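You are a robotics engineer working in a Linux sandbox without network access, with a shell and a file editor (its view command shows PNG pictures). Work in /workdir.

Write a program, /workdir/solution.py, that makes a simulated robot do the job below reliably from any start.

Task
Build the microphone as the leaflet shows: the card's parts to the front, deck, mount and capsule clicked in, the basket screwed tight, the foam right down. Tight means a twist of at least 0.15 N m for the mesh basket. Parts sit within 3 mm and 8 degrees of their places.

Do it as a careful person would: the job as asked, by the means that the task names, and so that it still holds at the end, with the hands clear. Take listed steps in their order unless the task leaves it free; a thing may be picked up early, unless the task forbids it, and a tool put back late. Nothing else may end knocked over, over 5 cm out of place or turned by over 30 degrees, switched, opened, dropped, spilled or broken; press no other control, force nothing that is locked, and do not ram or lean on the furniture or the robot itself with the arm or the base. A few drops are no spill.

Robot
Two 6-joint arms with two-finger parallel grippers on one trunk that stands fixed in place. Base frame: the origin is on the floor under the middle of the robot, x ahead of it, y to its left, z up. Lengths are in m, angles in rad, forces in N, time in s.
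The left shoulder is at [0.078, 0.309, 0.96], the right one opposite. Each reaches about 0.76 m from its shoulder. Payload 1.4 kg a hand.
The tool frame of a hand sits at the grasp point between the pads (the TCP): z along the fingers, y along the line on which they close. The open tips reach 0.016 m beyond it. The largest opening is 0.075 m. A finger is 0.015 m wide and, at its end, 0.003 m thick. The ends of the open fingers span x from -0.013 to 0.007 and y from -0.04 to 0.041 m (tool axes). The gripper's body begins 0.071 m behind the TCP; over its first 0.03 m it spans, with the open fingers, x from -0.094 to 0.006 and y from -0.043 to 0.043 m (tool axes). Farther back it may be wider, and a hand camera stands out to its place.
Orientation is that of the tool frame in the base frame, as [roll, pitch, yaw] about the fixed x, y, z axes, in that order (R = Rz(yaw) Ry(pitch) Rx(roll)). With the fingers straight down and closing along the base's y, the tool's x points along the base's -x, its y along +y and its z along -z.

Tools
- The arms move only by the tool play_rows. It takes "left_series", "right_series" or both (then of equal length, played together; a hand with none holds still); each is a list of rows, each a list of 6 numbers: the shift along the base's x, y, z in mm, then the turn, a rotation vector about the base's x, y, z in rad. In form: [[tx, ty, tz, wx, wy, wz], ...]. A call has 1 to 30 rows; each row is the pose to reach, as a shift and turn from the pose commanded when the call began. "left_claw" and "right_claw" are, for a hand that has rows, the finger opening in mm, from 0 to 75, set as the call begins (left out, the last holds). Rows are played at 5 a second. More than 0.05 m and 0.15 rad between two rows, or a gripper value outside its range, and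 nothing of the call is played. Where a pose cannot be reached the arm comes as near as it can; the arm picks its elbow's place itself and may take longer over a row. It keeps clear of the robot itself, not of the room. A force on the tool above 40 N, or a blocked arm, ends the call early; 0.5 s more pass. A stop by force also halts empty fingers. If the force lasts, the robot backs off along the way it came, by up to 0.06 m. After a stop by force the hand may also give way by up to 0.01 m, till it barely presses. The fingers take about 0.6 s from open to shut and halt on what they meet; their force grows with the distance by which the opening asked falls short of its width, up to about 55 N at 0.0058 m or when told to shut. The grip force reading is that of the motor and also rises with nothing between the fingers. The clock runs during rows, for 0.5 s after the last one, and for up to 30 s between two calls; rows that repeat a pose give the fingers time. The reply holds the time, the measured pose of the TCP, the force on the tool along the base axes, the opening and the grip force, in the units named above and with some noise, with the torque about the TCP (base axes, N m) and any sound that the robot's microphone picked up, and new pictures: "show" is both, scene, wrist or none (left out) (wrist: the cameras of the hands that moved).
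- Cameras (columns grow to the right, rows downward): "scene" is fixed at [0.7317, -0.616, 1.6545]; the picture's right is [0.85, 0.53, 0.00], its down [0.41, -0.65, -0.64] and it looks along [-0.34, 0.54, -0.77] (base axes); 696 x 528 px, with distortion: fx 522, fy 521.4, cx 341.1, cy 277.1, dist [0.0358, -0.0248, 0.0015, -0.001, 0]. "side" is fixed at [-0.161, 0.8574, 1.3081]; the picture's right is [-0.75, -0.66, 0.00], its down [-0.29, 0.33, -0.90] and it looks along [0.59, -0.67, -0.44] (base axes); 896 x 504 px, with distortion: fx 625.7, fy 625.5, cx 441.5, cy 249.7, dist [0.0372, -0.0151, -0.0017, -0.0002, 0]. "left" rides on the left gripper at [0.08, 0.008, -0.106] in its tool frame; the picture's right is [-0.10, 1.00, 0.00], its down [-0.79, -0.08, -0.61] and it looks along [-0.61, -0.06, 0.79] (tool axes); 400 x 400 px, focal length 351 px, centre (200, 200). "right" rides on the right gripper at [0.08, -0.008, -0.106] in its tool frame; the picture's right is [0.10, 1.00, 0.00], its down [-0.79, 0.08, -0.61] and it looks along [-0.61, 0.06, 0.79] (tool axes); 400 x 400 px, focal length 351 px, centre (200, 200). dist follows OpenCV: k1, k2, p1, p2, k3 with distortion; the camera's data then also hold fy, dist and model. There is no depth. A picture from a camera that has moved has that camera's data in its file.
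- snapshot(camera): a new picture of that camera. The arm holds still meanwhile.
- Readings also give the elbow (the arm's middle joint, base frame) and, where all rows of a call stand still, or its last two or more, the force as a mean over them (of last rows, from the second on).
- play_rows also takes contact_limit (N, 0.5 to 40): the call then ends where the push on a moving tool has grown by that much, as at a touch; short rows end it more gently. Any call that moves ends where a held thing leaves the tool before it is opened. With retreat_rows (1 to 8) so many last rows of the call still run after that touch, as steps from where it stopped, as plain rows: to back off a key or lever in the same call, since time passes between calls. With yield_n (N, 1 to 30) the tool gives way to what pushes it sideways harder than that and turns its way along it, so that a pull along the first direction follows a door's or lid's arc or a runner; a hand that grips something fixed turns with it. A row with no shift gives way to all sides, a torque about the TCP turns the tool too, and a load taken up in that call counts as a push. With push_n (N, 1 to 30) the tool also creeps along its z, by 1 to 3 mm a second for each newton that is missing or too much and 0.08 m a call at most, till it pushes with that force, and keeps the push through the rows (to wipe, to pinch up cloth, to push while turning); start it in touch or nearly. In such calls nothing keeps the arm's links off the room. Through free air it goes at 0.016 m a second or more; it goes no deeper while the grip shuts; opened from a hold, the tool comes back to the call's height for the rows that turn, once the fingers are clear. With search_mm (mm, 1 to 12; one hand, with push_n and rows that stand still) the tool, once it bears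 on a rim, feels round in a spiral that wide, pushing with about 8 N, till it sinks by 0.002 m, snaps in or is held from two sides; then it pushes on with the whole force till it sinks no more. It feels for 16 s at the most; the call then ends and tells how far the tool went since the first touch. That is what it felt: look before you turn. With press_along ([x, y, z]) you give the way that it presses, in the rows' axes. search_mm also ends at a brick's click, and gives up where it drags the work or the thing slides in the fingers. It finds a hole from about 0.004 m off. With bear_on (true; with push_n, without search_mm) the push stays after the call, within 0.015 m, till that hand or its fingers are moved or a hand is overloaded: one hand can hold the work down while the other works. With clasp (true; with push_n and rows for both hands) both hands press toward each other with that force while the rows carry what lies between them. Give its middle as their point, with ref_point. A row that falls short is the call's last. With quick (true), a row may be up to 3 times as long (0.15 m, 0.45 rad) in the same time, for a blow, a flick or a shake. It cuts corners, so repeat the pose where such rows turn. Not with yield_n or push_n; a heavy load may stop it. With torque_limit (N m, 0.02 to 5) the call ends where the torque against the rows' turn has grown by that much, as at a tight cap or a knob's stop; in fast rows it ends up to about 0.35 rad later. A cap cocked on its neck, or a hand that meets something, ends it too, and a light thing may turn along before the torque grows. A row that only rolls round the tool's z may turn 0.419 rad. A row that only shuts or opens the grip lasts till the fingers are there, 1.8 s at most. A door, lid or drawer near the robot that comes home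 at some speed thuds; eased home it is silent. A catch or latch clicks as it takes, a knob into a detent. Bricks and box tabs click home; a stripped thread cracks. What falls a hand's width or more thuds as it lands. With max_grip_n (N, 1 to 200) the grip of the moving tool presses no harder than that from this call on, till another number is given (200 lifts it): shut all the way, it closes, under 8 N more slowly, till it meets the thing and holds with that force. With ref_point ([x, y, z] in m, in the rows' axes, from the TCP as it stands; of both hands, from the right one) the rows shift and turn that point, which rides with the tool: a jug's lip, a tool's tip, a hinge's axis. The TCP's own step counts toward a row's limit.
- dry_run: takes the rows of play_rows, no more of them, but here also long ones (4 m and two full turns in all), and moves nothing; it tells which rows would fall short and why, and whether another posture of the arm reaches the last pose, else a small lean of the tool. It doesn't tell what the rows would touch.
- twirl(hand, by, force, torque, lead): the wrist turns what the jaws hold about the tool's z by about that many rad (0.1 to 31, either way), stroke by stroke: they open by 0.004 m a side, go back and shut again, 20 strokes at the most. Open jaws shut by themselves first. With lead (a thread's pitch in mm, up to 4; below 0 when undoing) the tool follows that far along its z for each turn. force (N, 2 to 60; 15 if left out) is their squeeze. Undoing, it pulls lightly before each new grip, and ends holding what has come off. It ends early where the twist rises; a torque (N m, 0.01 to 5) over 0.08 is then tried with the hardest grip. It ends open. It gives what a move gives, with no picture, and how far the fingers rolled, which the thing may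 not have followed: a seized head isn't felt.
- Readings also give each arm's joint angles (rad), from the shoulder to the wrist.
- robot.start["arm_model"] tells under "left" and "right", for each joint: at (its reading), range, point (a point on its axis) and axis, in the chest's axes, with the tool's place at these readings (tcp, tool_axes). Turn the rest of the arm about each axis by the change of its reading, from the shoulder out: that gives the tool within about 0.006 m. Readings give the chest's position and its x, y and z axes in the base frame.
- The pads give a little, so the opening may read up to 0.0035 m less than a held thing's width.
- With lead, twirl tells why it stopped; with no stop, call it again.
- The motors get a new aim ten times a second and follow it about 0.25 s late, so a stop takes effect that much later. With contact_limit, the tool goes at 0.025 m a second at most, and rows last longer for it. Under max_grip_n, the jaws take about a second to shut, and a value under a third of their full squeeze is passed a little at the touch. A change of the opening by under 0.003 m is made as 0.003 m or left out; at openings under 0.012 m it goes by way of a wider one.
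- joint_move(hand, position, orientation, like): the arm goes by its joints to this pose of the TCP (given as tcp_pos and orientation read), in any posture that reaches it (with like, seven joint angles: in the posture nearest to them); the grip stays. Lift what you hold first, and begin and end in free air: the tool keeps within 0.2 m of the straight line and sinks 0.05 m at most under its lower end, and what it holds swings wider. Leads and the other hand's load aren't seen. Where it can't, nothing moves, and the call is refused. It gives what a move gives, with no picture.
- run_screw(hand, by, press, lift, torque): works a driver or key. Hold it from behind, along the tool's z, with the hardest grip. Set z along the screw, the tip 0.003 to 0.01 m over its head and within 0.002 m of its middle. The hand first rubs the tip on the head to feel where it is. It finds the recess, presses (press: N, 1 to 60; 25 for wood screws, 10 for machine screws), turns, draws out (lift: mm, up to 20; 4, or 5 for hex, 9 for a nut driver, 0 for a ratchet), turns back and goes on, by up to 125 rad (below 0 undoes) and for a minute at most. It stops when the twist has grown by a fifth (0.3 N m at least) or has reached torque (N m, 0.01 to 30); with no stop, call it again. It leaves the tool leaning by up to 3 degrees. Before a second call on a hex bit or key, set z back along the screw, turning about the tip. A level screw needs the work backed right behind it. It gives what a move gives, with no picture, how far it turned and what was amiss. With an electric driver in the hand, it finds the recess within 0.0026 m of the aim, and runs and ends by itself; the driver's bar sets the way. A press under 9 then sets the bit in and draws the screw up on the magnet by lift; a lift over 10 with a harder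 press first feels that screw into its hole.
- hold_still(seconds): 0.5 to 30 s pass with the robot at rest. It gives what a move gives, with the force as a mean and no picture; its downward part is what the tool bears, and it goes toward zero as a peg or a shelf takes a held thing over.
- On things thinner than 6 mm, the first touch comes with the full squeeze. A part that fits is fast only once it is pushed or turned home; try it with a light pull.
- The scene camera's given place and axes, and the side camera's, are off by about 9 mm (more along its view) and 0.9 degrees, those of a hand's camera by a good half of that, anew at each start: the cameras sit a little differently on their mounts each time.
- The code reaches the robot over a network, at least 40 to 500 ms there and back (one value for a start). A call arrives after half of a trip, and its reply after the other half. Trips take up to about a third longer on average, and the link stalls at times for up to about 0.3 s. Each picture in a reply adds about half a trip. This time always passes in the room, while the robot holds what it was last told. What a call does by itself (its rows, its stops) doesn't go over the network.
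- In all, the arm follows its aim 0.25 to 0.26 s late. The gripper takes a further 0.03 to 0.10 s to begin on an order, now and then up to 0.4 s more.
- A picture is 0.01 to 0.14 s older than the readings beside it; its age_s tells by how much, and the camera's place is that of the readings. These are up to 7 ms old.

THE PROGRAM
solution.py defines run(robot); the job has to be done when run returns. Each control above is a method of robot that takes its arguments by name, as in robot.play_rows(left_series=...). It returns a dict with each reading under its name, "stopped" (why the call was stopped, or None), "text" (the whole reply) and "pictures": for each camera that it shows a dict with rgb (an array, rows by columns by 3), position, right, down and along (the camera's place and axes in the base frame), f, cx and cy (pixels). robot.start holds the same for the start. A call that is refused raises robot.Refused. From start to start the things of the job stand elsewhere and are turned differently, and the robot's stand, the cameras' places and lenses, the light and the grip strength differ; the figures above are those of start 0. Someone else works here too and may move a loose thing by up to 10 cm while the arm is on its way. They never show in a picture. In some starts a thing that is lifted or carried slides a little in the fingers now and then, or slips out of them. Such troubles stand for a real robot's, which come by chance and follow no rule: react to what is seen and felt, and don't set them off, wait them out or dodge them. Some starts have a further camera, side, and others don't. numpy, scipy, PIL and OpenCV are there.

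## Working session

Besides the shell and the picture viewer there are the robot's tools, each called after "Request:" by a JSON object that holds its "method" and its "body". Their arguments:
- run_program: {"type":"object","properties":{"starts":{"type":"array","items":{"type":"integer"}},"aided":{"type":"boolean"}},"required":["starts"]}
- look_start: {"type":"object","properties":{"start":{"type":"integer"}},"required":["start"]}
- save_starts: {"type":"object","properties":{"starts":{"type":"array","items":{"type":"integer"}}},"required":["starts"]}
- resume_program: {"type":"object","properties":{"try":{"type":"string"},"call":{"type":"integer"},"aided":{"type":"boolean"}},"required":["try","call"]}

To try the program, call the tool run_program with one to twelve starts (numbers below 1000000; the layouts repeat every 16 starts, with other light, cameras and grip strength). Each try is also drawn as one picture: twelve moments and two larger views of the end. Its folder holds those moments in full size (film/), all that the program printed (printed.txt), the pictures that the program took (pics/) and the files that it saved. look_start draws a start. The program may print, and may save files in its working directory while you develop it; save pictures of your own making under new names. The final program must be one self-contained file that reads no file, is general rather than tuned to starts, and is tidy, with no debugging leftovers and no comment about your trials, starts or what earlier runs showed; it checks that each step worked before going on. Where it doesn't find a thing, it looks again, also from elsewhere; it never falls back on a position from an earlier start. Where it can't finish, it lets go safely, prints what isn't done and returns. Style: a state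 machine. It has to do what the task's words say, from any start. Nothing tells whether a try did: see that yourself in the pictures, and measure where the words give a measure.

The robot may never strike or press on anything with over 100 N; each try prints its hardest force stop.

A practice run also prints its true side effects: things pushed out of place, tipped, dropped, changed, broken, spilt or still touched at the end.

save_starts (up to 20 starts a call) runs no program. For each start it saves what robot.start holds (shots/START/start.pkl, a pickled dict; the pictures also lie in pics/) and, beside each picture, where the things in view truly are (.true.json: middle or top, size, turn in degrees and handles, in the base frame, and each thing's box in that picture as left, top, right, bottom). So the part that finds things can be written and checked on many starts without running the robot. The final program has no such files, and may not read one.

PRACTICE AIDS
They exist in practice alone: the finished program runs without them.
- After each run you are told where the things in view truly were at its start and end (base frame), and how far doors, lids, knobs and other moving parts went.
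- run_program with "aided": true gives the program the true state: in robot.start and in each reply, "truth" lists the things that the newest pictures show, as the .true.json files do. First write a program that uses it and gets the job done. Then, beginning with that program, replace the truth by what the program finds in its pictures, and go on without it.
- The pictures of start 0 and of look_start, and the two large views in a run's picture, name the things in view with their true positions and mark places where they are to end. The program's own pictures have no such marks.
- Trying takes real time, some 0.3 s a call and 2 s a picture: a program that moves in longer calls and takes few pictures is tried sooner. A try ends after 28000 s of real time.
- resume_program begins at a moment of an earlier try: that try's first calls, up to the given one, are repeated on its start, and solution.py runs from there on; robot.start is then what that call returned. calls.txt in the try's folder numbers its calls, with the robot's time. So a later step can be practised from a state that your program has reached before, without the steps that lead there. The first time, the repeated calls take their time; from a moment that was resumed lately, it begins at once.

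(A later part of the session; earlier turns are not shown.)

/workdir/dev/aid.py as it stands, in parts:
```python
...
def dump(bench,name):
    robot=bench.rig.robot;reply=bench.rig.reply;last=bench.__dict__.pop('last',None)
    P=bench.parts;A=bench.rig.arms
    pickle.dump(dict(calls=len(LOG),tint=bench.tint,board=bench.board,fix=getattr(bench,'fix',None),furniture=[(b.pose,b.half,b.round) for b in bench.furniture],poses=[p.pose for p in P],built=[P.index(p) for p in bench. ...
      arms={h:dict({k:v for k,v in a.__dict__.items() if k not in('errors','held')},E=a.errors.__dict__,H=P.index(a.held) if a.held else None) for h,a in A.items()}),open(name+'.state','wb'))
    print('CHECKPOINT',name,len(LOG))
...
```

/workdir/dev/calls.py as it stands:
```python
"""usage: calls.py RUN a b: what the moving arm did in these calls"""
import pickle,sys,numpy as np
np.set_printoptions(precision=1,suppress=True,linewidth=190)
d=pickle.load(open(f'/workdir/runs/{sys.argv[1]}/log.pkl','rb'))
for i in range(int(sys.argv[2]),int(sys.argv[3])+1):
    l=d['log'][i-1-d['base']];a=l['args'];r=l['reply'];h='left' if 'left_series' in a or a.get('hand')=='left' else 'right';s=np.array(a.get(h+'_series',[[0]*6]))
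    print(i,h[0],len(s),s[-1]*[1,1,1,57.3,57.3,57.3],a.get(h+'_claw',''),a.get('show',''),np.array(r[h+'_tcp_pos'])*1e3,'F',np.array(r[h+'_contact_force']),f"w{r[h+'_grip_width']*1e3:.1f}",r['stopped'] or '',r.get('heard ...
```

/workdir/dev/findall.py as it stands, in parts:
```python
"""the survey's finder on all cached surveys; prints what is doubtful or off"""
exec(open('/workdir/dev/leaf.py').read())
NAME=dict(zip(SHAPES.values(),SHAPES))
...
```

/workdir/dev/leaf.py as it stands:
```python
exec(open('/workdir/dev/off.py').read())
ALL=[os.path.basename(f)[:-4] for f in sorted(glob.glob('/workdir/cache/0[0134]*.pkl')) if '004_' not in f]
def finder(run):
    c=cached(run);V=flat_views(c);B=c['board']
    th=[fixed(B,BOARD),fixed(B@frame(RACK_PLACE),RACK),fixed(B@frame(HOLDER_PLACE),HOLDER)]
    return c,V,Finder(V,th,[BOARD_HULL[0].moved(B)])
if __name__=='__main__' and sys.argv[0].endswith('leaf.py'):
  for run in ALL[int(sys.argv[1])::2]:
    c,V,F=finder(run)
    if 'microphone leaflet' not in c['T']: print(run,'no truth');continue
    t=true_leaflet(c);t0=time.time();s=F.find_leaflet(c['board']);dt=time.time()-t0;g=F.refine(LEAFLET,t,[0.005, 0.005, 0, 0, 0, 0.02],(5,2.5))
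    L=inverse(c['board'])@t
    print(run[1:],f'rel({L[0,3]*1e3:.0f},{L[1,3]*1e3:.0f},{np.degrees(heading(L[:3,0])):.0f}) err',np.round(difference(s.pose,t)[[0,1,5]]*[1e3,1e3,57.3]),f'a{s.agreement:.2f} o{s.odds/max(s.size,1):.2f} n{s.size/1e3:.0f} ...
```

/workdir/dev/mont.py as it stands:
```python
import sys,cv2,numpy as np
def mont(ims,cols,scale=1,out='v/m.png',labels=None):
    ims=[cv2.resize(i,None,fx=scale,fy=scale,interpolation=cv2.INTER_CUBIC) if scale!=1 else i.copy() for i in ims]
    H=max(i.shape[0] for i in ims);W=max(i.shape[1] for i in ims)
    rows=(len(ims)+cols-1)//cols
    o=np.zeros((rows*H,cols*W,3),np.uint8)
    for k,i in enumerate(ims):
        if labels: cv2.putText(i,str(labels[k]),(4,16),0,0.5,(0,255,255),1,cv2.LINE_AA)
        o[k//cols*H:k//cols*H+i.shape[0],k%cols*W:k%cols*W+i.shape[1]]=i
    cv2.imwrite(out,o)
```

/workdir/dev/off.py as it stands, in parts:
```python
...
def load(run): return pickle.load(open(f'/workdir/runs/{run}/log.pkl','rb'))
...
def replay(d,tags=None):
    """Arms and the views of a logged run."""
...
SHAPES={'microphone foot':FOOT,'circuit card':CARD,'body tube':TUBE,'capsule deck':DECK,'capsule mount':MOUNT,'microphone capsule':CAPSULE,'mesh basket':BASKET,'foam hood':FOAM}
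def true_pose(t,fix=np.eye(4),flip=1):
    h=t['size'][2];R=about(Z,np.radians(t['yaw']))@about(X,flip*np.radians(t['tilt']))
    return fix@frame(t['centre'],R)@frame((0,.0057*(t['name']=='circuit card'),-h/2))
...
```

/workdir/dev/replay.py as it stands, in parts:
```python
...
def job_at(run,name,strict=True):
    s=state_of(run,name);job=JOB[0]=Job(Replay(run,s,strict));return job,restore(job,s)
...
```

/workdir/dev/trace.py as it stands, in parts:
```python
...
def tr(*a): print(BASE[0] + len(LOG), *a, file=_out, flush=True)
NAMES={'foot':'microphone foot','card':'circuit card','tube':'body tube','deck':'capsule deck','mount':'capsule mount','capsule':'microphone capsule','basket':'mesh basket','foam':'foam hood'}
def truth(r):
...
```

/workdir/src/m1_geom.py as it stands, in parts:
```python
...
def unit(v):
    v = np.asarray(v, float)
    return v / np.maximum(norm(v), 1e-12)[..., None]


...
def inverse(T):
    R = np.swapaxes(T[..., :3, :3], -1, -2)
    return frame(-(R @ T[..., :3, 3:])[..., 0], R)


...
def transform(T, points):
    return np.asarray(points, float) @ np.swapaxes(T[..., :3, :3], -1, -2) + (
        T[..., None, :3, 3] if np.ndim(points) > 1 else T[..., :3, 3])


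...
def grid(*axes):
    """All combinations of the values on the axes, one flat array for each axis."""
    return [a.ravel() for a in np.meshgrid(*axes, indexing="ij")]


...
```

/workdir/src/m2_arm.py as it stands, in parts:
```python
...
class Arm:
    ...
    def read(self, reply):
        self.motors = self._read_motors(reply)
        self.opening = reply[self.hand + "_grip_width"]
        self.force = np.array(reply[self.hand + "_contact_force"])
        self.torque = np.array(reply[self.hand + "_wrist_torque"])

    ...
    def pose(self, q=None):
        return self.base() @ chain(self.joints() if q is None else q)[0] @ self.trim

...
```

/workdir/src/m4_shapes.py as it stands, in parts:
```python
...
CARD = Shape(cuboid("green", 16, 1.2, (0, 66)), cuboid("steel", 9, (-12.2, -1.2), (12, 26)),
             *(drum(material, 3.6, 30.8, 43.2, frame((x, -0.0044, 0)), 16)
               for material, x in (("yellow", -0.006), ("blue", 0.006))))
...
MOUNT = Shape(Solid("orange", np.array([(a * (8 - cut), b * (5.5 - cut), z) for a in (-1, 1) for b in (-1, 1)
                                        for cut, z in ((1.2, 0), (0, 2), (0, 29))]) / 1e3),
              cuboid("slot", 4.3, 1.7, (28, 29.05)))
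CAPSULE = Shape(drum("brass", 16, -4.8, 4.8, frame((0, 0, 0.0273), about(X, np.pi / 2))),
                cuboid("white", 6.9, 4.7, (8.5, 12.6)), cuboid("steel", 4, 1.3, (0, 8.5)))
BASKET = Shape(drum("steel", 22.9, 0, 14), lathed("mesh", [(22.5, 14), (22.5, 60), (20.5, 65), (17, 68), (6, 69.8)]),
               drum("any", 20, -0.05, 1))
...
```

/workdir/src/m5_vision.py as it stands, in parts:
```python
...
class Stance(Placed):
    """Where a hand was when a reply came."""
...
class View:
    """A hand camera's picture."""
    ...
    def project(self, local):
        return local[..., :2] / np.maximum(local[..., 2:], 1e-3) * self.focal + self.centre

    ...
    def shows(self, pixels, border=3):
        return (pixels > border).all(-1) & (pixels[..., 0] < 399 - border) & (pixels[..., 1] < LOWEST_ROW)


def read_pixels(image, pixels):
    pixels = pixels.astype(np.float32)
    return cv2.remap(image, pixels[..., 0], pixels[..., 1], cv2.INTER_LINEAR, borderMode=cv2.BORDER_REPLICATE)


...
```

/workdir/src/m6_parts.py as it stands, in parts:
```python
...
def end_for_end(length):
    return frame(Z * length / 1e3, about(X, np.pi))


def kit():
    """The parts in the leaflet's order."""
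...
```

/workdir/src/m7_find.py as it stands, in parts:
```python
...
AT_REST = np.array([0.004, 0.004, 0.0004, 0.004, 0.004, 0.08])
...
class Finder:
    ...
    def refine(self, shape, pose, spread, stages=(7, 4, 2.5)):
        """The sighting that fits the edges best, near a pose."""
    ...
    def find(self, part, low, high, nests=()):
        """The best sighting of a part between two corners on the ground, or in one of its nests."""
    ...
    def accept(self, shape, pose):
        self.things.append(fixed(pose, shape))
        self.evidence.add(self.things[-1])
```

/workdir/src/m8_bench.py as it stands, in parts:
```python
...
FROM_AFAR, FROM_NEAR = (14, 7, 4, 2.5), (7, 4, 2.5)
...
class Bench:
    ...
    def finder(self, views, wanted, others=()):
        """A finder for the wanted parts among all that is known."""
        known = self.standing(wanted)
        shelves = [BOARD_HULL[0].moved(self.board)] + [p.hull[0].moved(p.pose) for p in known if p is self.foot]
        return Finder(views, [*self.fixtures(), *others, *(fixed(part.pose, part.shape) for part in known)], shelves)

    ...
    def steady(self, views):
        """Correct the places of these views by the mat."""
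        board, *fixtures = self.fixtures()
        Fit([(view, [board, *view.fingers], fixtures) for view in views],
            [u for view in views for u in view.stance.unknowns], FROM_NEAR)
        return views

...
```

View /tmp/m.png

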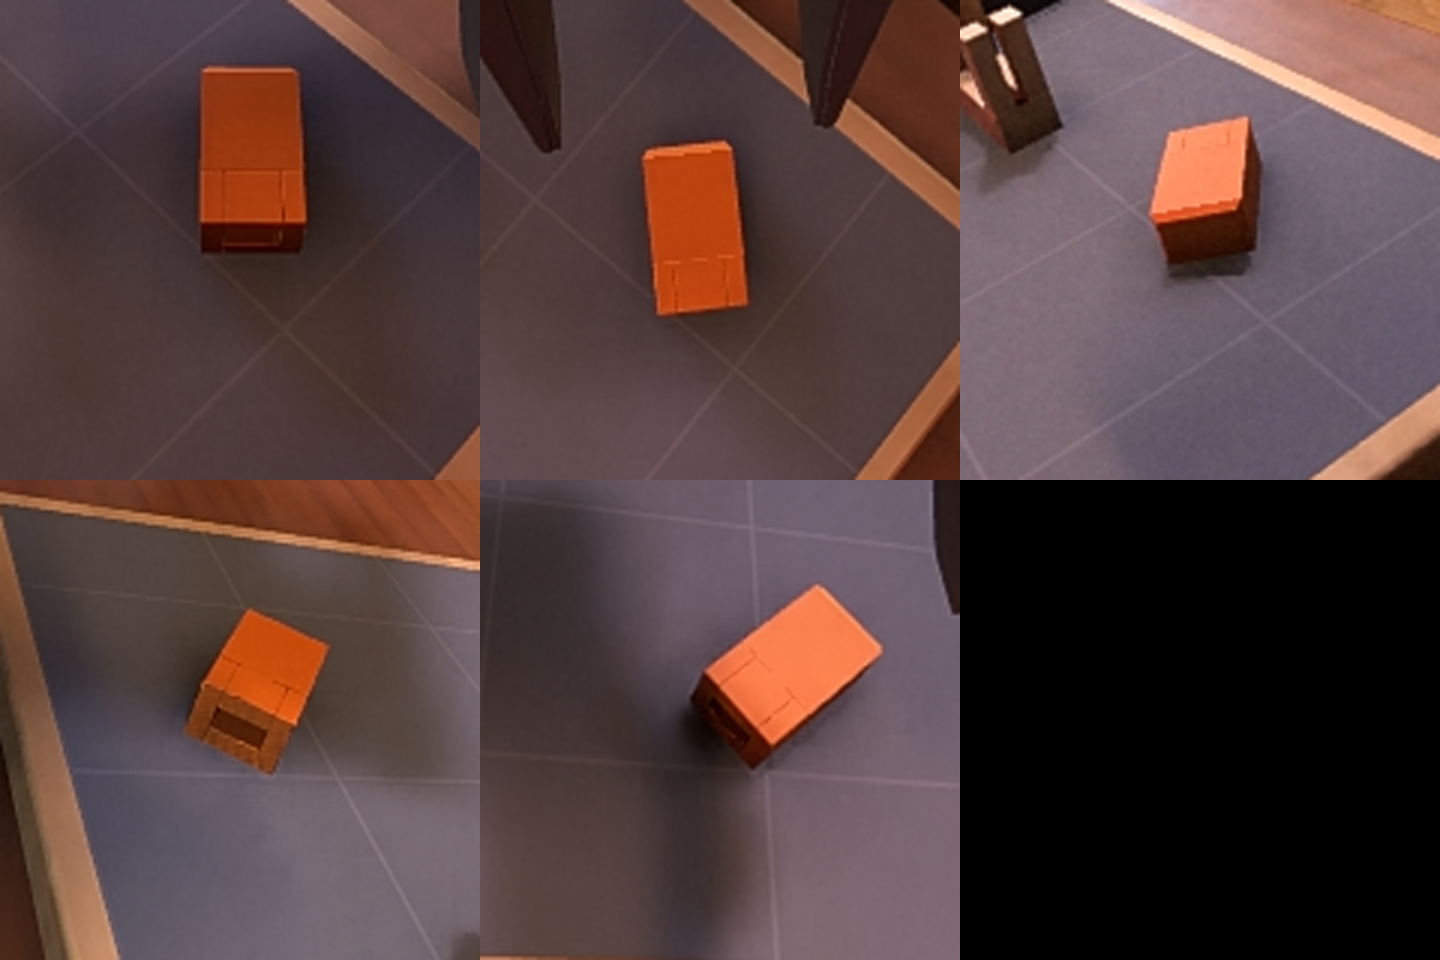

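```bash
cd /workdir && cat > dev/ends.py <<'EOF'
"""collects views of the mount with its right pose -> cache/ends.pkl"""
exec(open('/workdir/dev/replay.py').read().split("if __name__")[0])
out=[]
for run in [os.path.basename(r) for r in sorted(glob.glob('/workdir/runs/04[345]*')+glob.glob('/workdir/runs/038*')) if os.path.exists(r+'/log.pkl')]:
    d=pickle.load(open(f'/workdir/runs/{run}/log.pkl','rb'));L=open(f'/workdir/runs/{run}/trace.txt').read().split('\n')
    flip=end_for_end(29) if run=='045_start60' else np.eye(4)
    EXS=[e for e in pickle.load(open(f'/workdir/runs/{run}/ex.pkl','rb')) if e['part']=='mount']
    for e in EXS:
        if e['q']['mount'][0]<.7: continue
        for v in e['views']:
            p=d['log'][e['call']-1]['reply']['pictures'][v['hand']]
            out.append(dict(run=run,call=e['call'],kind='held' if e['held'] else 'ex',rgb=p['rgb'],f=p['f'],camera=v['camera'],tint=v['tint'],pose=dict(v['matched'])['mount']@flip,things=v['matched']+v['hiding']))
    for k,l in enumerate(L):
        w=l.split()
        if len(w)>1 and w[1]=='marks' and 'find' not in L[k+1]:
            n=int(w[0]);st=[f for f in sorted(glob.glob(f'/workdir/runs/{run}/c*_choose.state')) if int(os.path.basename(f)[1:5])<=n][-1]
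            job,_=job_at(run,os.path.basename(st)[1:-6],False);r=d['log'][n-1]['reply'];b=job.bench;part=b.parts[4]
            for a in job.rig.arms.values(): a.read(r)
            (h,p),=r['pictures'].items();V=b.steady([View(Stance(job.rig.arms[h]),p,b.tint[h])]);F=b.finder(V,[part])
            later=[dict(e['views'][0]['matched'])['mount']@flip for e in EXS if e['call']>n][0]
            s=F.refine(MOUNT,later,AT_REST,FROM_AFAR)
            out.append(dict(run=run,call=n,kind='ends',rgb=p['rgb'],f=p['f'],camera=V[0].camera.pose(),tint=b.tint[h],pose=s.pose,things=[]))
pickle.dump(out,open('/workdir/cache/ends.pkl','wb'));print(collections.Counter(o['kind'] for o in out))
EOF
OMP_NUM_THREADS=1 python3 dev/ends.py; cat > /tmp/c.py <<'EOF'
exec(open('/workdir/dev/off.py').read())
E=pickle.load(open('/workdir/cache/ends.pkl','rb'))
def patches():
    a,b=grid(np.linspace(-1,1,25),np.linspace(-1,1,25));o=0*a
    yield 'end',np.c_[5.6*a,3*b,o+29]/1e3,Z,4*5.6*3e-6
    for s in(-1,1):
        yield 'wide',np.c_[6.2*a,o+5.5*s,21.5+4.5*b]/1e3,Y*s,4*6.2*4.5e-6
        yield 'narrow',np.c_[o+8*s,3.7*a,21.5+4.5*b]/1e3,X*s,4*3.7*4.5e-6
a,b=grid(np.linspace(-1,1,25),np.linspace(-1,1,25));A=np.c_[a*0+1,a,b];P=A@np.linalg.pinv(A)
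for e in E:
    if e['kind']=='held' or e['kind']=='ex' and e['pose'][2,3]>.85 and e['run'][-2:] not in('60','55','46','t2'): continue
    im=np.log(cv2.GaussianBlur(e['rgb']/np.float32(e['tint']),(0,0),.55).mean(2)+.06);s=''
    for T in (e['pose'],e['pose']@end_for_end(29)):
        L=inverse(e['camera'])@T
        for n,pts,nor,area in patches():
            l=transform(L,pts);c=l.mean(0);f=-(L[:3,:3]@nor)@unit(c)
            if f<.3: continue
            px=l[:,:2]/l[:,2:]*e['f']+199.5;v=read_pixels(im,px[:,None])[:,0];s+=f' {n[0]}{area*f*e["f"]**2/c[2]**2:.0f}:{np.std(v-P@v)*1e3:.0f}'
        s+=' |'
    print(e['run'][1:3],e['run'][9:],e['call'],e['kind'],'up' if abs(e['pose'][2,2])>.9 else 'ly',s)
EOF
python3 /tmp/c.py
```

```text
Counter({'held': 88, 'ex': 61, 'ends': 12})
38 2 274 ex up  e212:416 w317:23 | w273:14 |
38 2 313 ex up  e123:531 w403:59 | w364:243 |
38 3 200 ex ly  w393:38 | w431:27 |
38 3 195 ends ly  e216:489 w145:36 n118:25 | n98:42 w121:38 |
38 4 204 ex up  e201:358 w311:32 | w269:30 |
43 0 229 ex up  e194:305 w417:19 | w370:14 |
43 6 210 ex up  e192:420 w292:28 | w253:12 |
43 8 257 ex up  e215:576 w240:44 | w203:26 |
44 33 259 ex up  e214:436 w444:39 | w392:26 |
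44 39 313 ex ly  w357:16 | w377:10 |
44 39 309 ends ly  e201:388 w322:19 | w266:10 |
44 45 199 ex up  e207:345 w319:26 | w276:31 |
44 46 248 ex up  e163:482 w266:38 | w233:20 |
44 46 286 ex up  e92:273 w445:34 | w413:239 |
44 47 235 ex ly  w421:19 | w463:5 |
44 47 232 ends ly  e132:211 w408:21 | w357:5 |
44 5 240 ex up  e213:336 w323:20 | w278:25 |
45 48 269 ex up  e191:366 w432:23 | w383:13 |
45 55 255 ex ly  w307:17 | e149:27 w361:13 |
45 55 272 ex ly  w317:30 | e176:32 w377:13 |
45 55 282 ex ly  w389:92 | e100:47 w444:55 |
45 55 319 ex up  e75:178 w372:35 | w345:175 |
45 55 322 ex up  e186:418 w413:27 | w367:234 |
45 55 347 ex up  e96:201 w370:19 | w338:256 |
45 55 251 ends ly  e198:446 w262:16 n84:35 | w218:8 |
45 55 277 ends ly  e268:313 w291:40 | w234:27 |
45 57 268 ex ly  w407:21 | w413:11 |
45 57 300 ex ly  w456:39 | w504:14 |
45 57 335 ex ly  n273:16 | n301:12 |
45 57 257 ends ly  w172:17 | e205:36 w209:5 |
45 57 262 ends ly  e238:242 w244:33 | w199:11 |
45 57 296 ends ly  e246:270 w182:24 | w147:11 |
45 57 330 ends ly  e232:627 | |
45 58 255 ex ly  e222:425 w445:17 | w363:5 |
45 58 273 ex ly  e243:341 w474:22 | w383:6 |
45 58 252 ends ly  e294:346 w323:22 | w257:12 |
45 58 276 ends ly  e257:423 w151:24 | w122:7 |
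45 59 264 ex up  e236:440 w362:50 | w309:17 |
45 60 300 ex ly  w398:26 | w391:7 |
45 60 332 ex up  w277:231 | e85:47 w302:25 |
45 60 335 ex up  w268:156 | e191:21 w308:20 |
45 60 362 ex up  w310:233 | e118:39 w345:27 |
45 60 365 ex up  w269:203 | e187:34 w309:22 |
45 60 389 ex up  w304:246 | e117:39 w338:30 |
45 60 392 ex up  w271:215 | e188:33 w311:24 |
45 60 414 ex up  w271:246 | e94:22 w297:19 |
45 60 417 ex up  w269:176 | e189:29 w310:23 |
45 60 439 ex up  w325:219 | e131:27 w364:23 |
45 60 297 ends ly  e136:130 w458:28 | w396:13 |
```

```bash
cd /workdir && cat > /tmp/c.py <<'EOF'
exec(open('/workdir/dev/leaf.py').read())
UP={7:(3,9.5),9:(-5.7,-8.2),10:(-3.6,9.3),12:(6.9,7.2),15:(7.7,6.4),3:(.4,-10)}
a,b=grid(np.linspace(-1,1,15),np.linspace(-1,1,15));A=np.c_[a*0+1,a,b];P=A@np.linalg.pinv(A);pts=np.c_[5.6*a,3*b,0*a+29]/1e3
part=kit()[4]
for run in ALL:
    k=int(run.split('start')[1].split('_')[0])%16
    if k not in UP and k%4: continue
    c,V,F=finder(run);t=c['T']['capsule mount'];m=transform(c['fix'],np.array(t['centre']))
    for n,s in SHAPES.items():
        if s is not MOUNT and s not in(CARD,CAPSULE,BASKET) and n in c['T']: F.accept(s,true_pose(c['T'][n],c['fix']))
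    T=F.find(part,m[:2]-.01,m[:2]+.01).pose
    if (T[:2,2]@UP[k] if k in UP else T[2,2])<0: T=T@end_for_end(29)
    s=''
    for U in (T,T@end_for_end(29)):
        for j,v in enumerate(V):
            L=inverse(v.camera.pose())@U;l=transform(L,pts);cc=l.mean(0);f=-L[:3,2]@unit(cc);px=v.project(l)
            if f<.15 or cc[2]<0 or not v.shows(px).all() or (read_pixels(F.evidence.depth[j].clip(max=9),px[:,None])[:,0]<l[:,2]-.004).any(): continue
            x=read_pixels(np.log(v.image.mean(2)+.06),px[:,None])[:,0];y=read_pixels(np.ascontiguousarray(v.colours[...,2]),px[:,None])[:,0]
            s+=f' {67e-6*f*v.focal**2/cc[2]**2:.0f}:{np.std(x-P@x)*1e3:.0f}/{np.std(y-P@y)*1e3:.0f}'
        s+=' |'
    print(run[1:],k,'ly' if k in UP else 'up',s,flush=True)
EOF
OMP_NUM_THREADS=1 python3 /tmp/c.py
```

```text
09_start0 0 up  16:76/56 78:389/334 52:288/240 121:420/383 | |
09_start3 3 ly  23:163/136 26:151/132 | 29:123/94 28:130/100 |
09_start4 4 up  29:201/161 87:373/324 60:312/260 16:110/79 | |
09_start7 7 ly  | 43:63/68 54:30/25 11:63/40 |
10_start24 8 up  19:172/124 108:417/373 48:212/172 80:326/287 | |
10_start25 9 ly  23:135/92 49:110/103 44:63/55 46:43/40 16:102/80 | |
10_start26 10 ly  | 17:44/39 34:62/55 26:48/45 |
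10_start28 12 ly  | 22:48/50 52:44/47 53:30/31 42:51/49 13:46/40 |
10_start31 15 ly  | 13:34/31 16:58/47 39:37/40 43:26/33 41:35/41 8:43/31 14:66/60 |
30_start3 3 ly  29:129/107 | 17:88/64 |
30_start4 4 up  29:197/158 53:266/216 128:399/367 69:323/277 | |
30_start8 8 up  20:275/200 75:332/285 63:287/243 | |
38_start3 3 ly  25:128/109 30:197/174 24:189/146 | 18:78/62 |
38_start4 4 up  40:266/226 81:539/460 53:285/233 75:343/296 | |
38_start8 8 up  27:388/285 80:301/263 35:208/165 | |
43_start0 0 up  22:106/81 81:383/330 59:314/265 55:278/227 | |
43_start8 8 up  27:285/217 81:301/262 35:216/170 | |
44_start39 7 ly  | 26:92/77 |
44_start39_34 7 ly  | 44:61/74 59:34/36 |
44_start47 15 ly  | 16:44/39 27:49/47 27:54/50 15:49/33 |
```

```bash
cd /workdir && python3 dev/calls.py 045_start59 628 633 | cut -c1-150; sed -n '/CHOOSE mount/,+24p' runs/045_start57/trace.txt | head -22 | cut -c1-160;  python3 dev/calls.py 045_start57 267 314 | cut -c1-120 | awk 'NR<=22 || NR>33'; cat dev/gaps.py
```

```text
628 r 4 [ 0.  -0.1 -0.1 -0.  -0.  -0.1]   [ 482.  -305.6  805.2] F [0.4 0.4 0.1] w75.0  
629 r 4 [ 0.  -0.1 -0.   0.2 -0.  -0.3]   [ 480.3 -305.1  804.6] F [ 0.1 -0.3  0. ] w75.0  
630 r 1 [0. 0. 0. 0. 0. 0.] 54.099999999999994  [ 480.3 -305.4  804.7] F [ 1.   0.5 -0.5] w54.2  
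631 r 11 [ 0.7 -0.  40.2 -0.1 -0.1  0.2]   [ 478.3 -305.3  807.3] F [ 0.4  0.9 -0.7] w54.2 stopped in row 1 (right hand): the held thing left the tool
632 r 1 [0. 0. 0. 0. 0. 0.]   [ 478.2 -305.1  807.3] F [-1.   0.7 -0.2] w54.2  
633 l 4 [ 0.  -0.6 -1.4 -0.1 -0.1 -0. ]   [251.4 381.  997.6] F [-0.4  0.1  0.9] w75.0  
253 CHOOSE mount t614
257   marks [-1.9  0. ]
262   marks [ 0.  59.2]
262   move left cost8.3 w16 lean60 through=False goal=None
262 TAKE mount t661
268   ex  mount 96/85/55 d[ 0.1  0.1  0.   0.  -0.   0.4] 
289 TROUBLE the fingers do not get round the mount
289 RECOVER mount t721
292 LOCATE mount t729
292 CHOOSE mount t729
296   marks [159.7   0. ]
296   move left cost8.6 w16 lean80 through=False goal=None
296 TAKE mount t742
300   ex  mount 86/75/78 d[-0.1  0.   0.  -0.   0.   0. ] 
303 MOVED capsule mount [ 4. -3.  0.]
309 MOVED capsule mount [ 3. -3.  3.]
312 MOVED capsule mount [-7.  7.  0.]
314 TROUBLE the mount is not where it was expected
314 RECOVER mount t776
317 LOCATE mount t784
328   marks [16.  -0.4]
328   find mount agr0.96 odds1.69 n2497 at[409.7 110.9 776.9] up[-5.9 -8.1 -0. ] err[-6.3  2.9 -0.1]
267 l 1 [-6.9 10.5  3.   0.2  1.7  1.4]   [391.9  78.5 831.7] F [ 2.  -2.7 -0.6] w33.6  
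268 l 1 [0. 0. 0. 0. 0. 0.]  wrist [391.9  78.7 831.7] F [ 0.7 -2.1  0.5] w33.6  
269 l 1 [0. 0. 0. 0. 0. 0.] 34.0  [391.8  78.8 831.7] F [ 1.5 -1.7  1.1] w33.6  
270 l 8 [  4.6   7.1 -30.9  -0.1  -0.    0.4]   [398.4  76.2 818.2] F [-3.8  3.   4.4] w33.6  
271 l 4 [ 0.   0.7 -1.8  0.4  0.2  0.3]   [400.   74.9 817.5] F [-2.2  2.3  4.2] w33.6  
272 l 4 [ 0.  -0.1  0.1  0.3  0.3  0.1]   [401.5  74.2 817.1] F [-3.   3.7  4.8] w33.6  
273 l 4 [-0.   0.   0.1 -0.4 -0.3  0. ]   [402.6  73.5 816.1] F [-3.2  3.1  5.1] w33.6  
274 l 4 [ 0.1 -0.1  0.1  0.4  0.3  0.2]   [404.4  73.1 816.4] F [-1.8  1.2  3.6] w33.6  
275 l 4 [-0.   0.1  0.1 -0.4 -0.3 -0.4]   [407.1  70.4 813.7] F [-1.9  1.8  3. ] w33.6  
276 l 4 [ 0.2 -0.2  0.4  0.4  0.2  0.4]   [407.5  71.8 815.6] F [ 0.8 -0.3  3.4] w33.6  
277 l 6 [-0.1  0.3 -0.3 -0.6 -0.5 -0.6]   [410.9  68.5 812. ] F [ 0.6 -0.1  2.6] w33.6  
278 l 5 [ 0.2 -0.3  0.7  0.4  0.3  0.4]   [408.3  71.3 814.7] F [ 0.  -0.3  2.9] w33.6  
279 l 17 [  2.3   3.  -15.8  -0.5  -0.3  -0.4]   [414.   66.3 808.1] F [-4.6  3.9  4.9] w33.6  
280 l 5 [-0.3  0.4  1.   0.3  0.3  0.4]   [411.6  69.  811.3] F [-2.3  0.7  5.7] w33.6  
281 l 6 [-0.3  0.4 -0.7 -0.5 -0.4 -0.4]   [414.9  65.4 807.5] F [-3.1  2.1  4. ] w33.6  
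282 l 5 [ 0.3 -0.4  0.9  0.4  0.2  0.3]   [412.6  68.3 810.4] F [-1.6  1.6  5.1] w33.6  
283 l 6 [-0.2  0.4 -0.8 -0.7 -0.5 -0.6]   [416.5  63.8 806.5] F [-1.7  2.1  3.4] w33.6  
284 l 5 [ 0.3 -0.5  1.1  0.6  0.5  0.2]   [413.5  67.5 809.9] F [-1.5  0.8  5. ] w33.6  
285 l 5 [-0.1  0.2 -0.8  0.7  0.6  0.9]   [410.9  70.7 813. ] F [-1.   1.1  6.2] w33.6  
286 l 6 [-0.2  0.4 -0.6 -0.2 -0.1 -0.3]   [413.8  67.5 809.4] F [-1.9  3.5  5.3] w33.6  
287 l 5 [ 0.3 -0.4  0.6  0.2  0.2  0.3]   [411.9  69.8 812.5] F [-1.2  0.   5.1] w33.6  
288 l 1 [0. 0. 0. 0. 0. 0.] 34.0  [411.8  69.7 812.6] F [-0.8 -0.7  5.9] w33.6  
300 l 1 [0. 0. 0. 0. 0. 0.]  wrist [397.9  93.8 825.2] F [ 3.2 -3.6 -0.9] w34.3  
301 l 1 [0. 0. 0. 0. 0. 0.] 34.0  [397.9  93.8 825.3] F [ 4.8 -4.1 -1.7] w34.3  
302 l 8 [  1.7   2.1 -31.4  -0.   -0.   -0.1]   [388.5 102.7 795.4] F [-1.8  0.8 -1.2] w34.1  
303 l 4 [-0.   0.1 -0.8 -0.2 -0.5 -0.2]   [405.7  87.4 803.8] F [ 1.3 -1.5 -0.4] w34.3  
304 l 4 [ 0.1 -0.  -1.1  0.1  0.1  0.1]   [400.4  92.4 796.4] F [ 1.3 -1.   0.4] w34.3  
305 l 4 [ 0.1  0.3  0.1  0.1  0.  -0.1]   [404.3  89.8 800.9] F [ 1.7 -1.   0.6] w34.3  
306 l 4 [ 0.1 -0.4 -0.6 -0.3 -0.2  0.7]   [403.8  90.3 800.8] F [-0.6 -0.2 -0.4] w34.3  
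307 l 4 [-0.1  0.  -0.1  0.   0.   0. ]   [403.7  89.9 800.9] F [-0.3  0.2  0.1] w34.3  
308 l 9 [  0.8   1.  -14.3   0.3   0.5  -0.6]   [403.5  99.7 793.7] F [-3.9  5.5  3.5] w34.3  
309 l 4 [-0.1  0.1 -1.   0.  -0.5 -0.2]   [406.9  93.3 783.5] F [ 0.6 -0.2 -0.1] w34.3  
310 l 4 [ 0.  -0.  -0.  -0.   0.1  0. ]   [403.   90.3 784.7] F [-0.1 -0.8  0.1] w34.3  
311 l 4 [-0.1  0.2 -0.4  0.1  0.2 -0.5]   [404.   90.7 785.2] F [ 0.3 -0.1  0. ] w34.3  
312 l 1 [0. 0. 0. 0. 0. 0.] 0.0  [404.2  90.9 785.2] F [-0.2  0.4 -0.8] w10.3  
313 l 1 [0. 0. 0. 0. 0. 0.] 34.0  [404.1  90.5 785.2] F [-0.4 -0.4  0.9] w34.3  
314 l 10 [-2.2 -2.8 39.9  0.   0.1 -0.3]   [400.5  89.8 823.7] F [ 1.  -1.   0.5] w34.3  
"""usage: gaps.py RUN STATE a b [hand]: nearest modelled obstacle by call"""
exec(open('/workdir/dev/replay.py').read().split("if __name__")[0])
job,st=job_at(sys.argv[1],sys.argv[2],False)
b=job.bench;m=job.move;arm=job.rig.arms[sys.argv[5]] if len(sys.argv)>5 else m.arm;part=job.part
d=job.robot.d
np.set_printoptions(precision=1,suppress=True,linewidth=200)
if m:
    tool=part.pose@inverse(m.turn)@m.hold
    print('tool',tool[:3,3]*1e3,'z',tool[:3,2]*100,'y',tool[:3,1]*100,'part',part.middle()*1e3)
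blocks=b.blocks([part]);names=['furn%d'%k for k in range(len(b.furniture))]+[p.name for p in b.standing([part]) for _ in p.hull]+['lost']*9
own=[h.moved(part.pose) for h in part.hull]
for i in range(int(sys.argv[3]),int(sys.argv[4])):
    l=d['log'][i-d['base']];arm.read(l['reply'])
    q=arm.joints();P=arm.pose()
    sp=Space(arm,blocks);c,rad=placed_balls(arm,q,sp.balls)
    g=min((float((bl.distance(c)-rad).min()),k,int((bl.distance(c)-rad).argmin())) for k,bl in enumerate(blocks))
    print(i+1,l['name'][:5],P[:3,3]*1e3,arm.force,round(arm.opening*1e3),f'gap{g[0]*1e3:.1f} {names[g[1]]}',(sp.balls[g[2]]*1e3 if g[2]<len(sp.balls) else ('link',g[2]-len(sp.balls))),f'own{min((o.distance(c)-rad).min() for o in own)*1e3:.1f}')
```

```bash
cd /workdir && wc -l src/*.py && cat b.sh
```

```text
   176 src/m1_geom.py
   214 src/m2_arm.py
   197 src/m3_plan.py
   148 src/m4_shapes.py
   348 src/m5_vision.py
   163 src/m6_parts.py
   292 src/m7_find.py
   241 src/m8_bench.py
   241 src/m9_choose.py
   193 src/ma_hands.py
   147 src/mb_scout.py
   270 src/mc_fitter.py
   173 src/md_job.py
  2803 total
#!/bin/bash
# usage: b.sh [statefile [extra.py]] -> traced build;  b.sh final -> plain build
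cd /workdir
if [ "$1" = final ]; then cat src/m*.py > solution.py; else
cat src/m*.py dev/trace.py > solution.py
if [ -n "$1" ] && [ "$1" != - ]; then python3 -c "
import base64,sys,pickle;b=open('$1','rb').read();print('import base64\nSTATE=pickle.loads(base64.b64decode(%r))'%base64.b64encode(b));print('calls',pickle.loads(b)['calls'],file=sys.stderr)" >> solution.py; else echo "STATE=None" >> solution.py; fi
[ -n "$2" ] && cat $2 >> solution.py
fi
cd /tmp; python3 -c "exec(open('/workdir/solution.py').read())"
```

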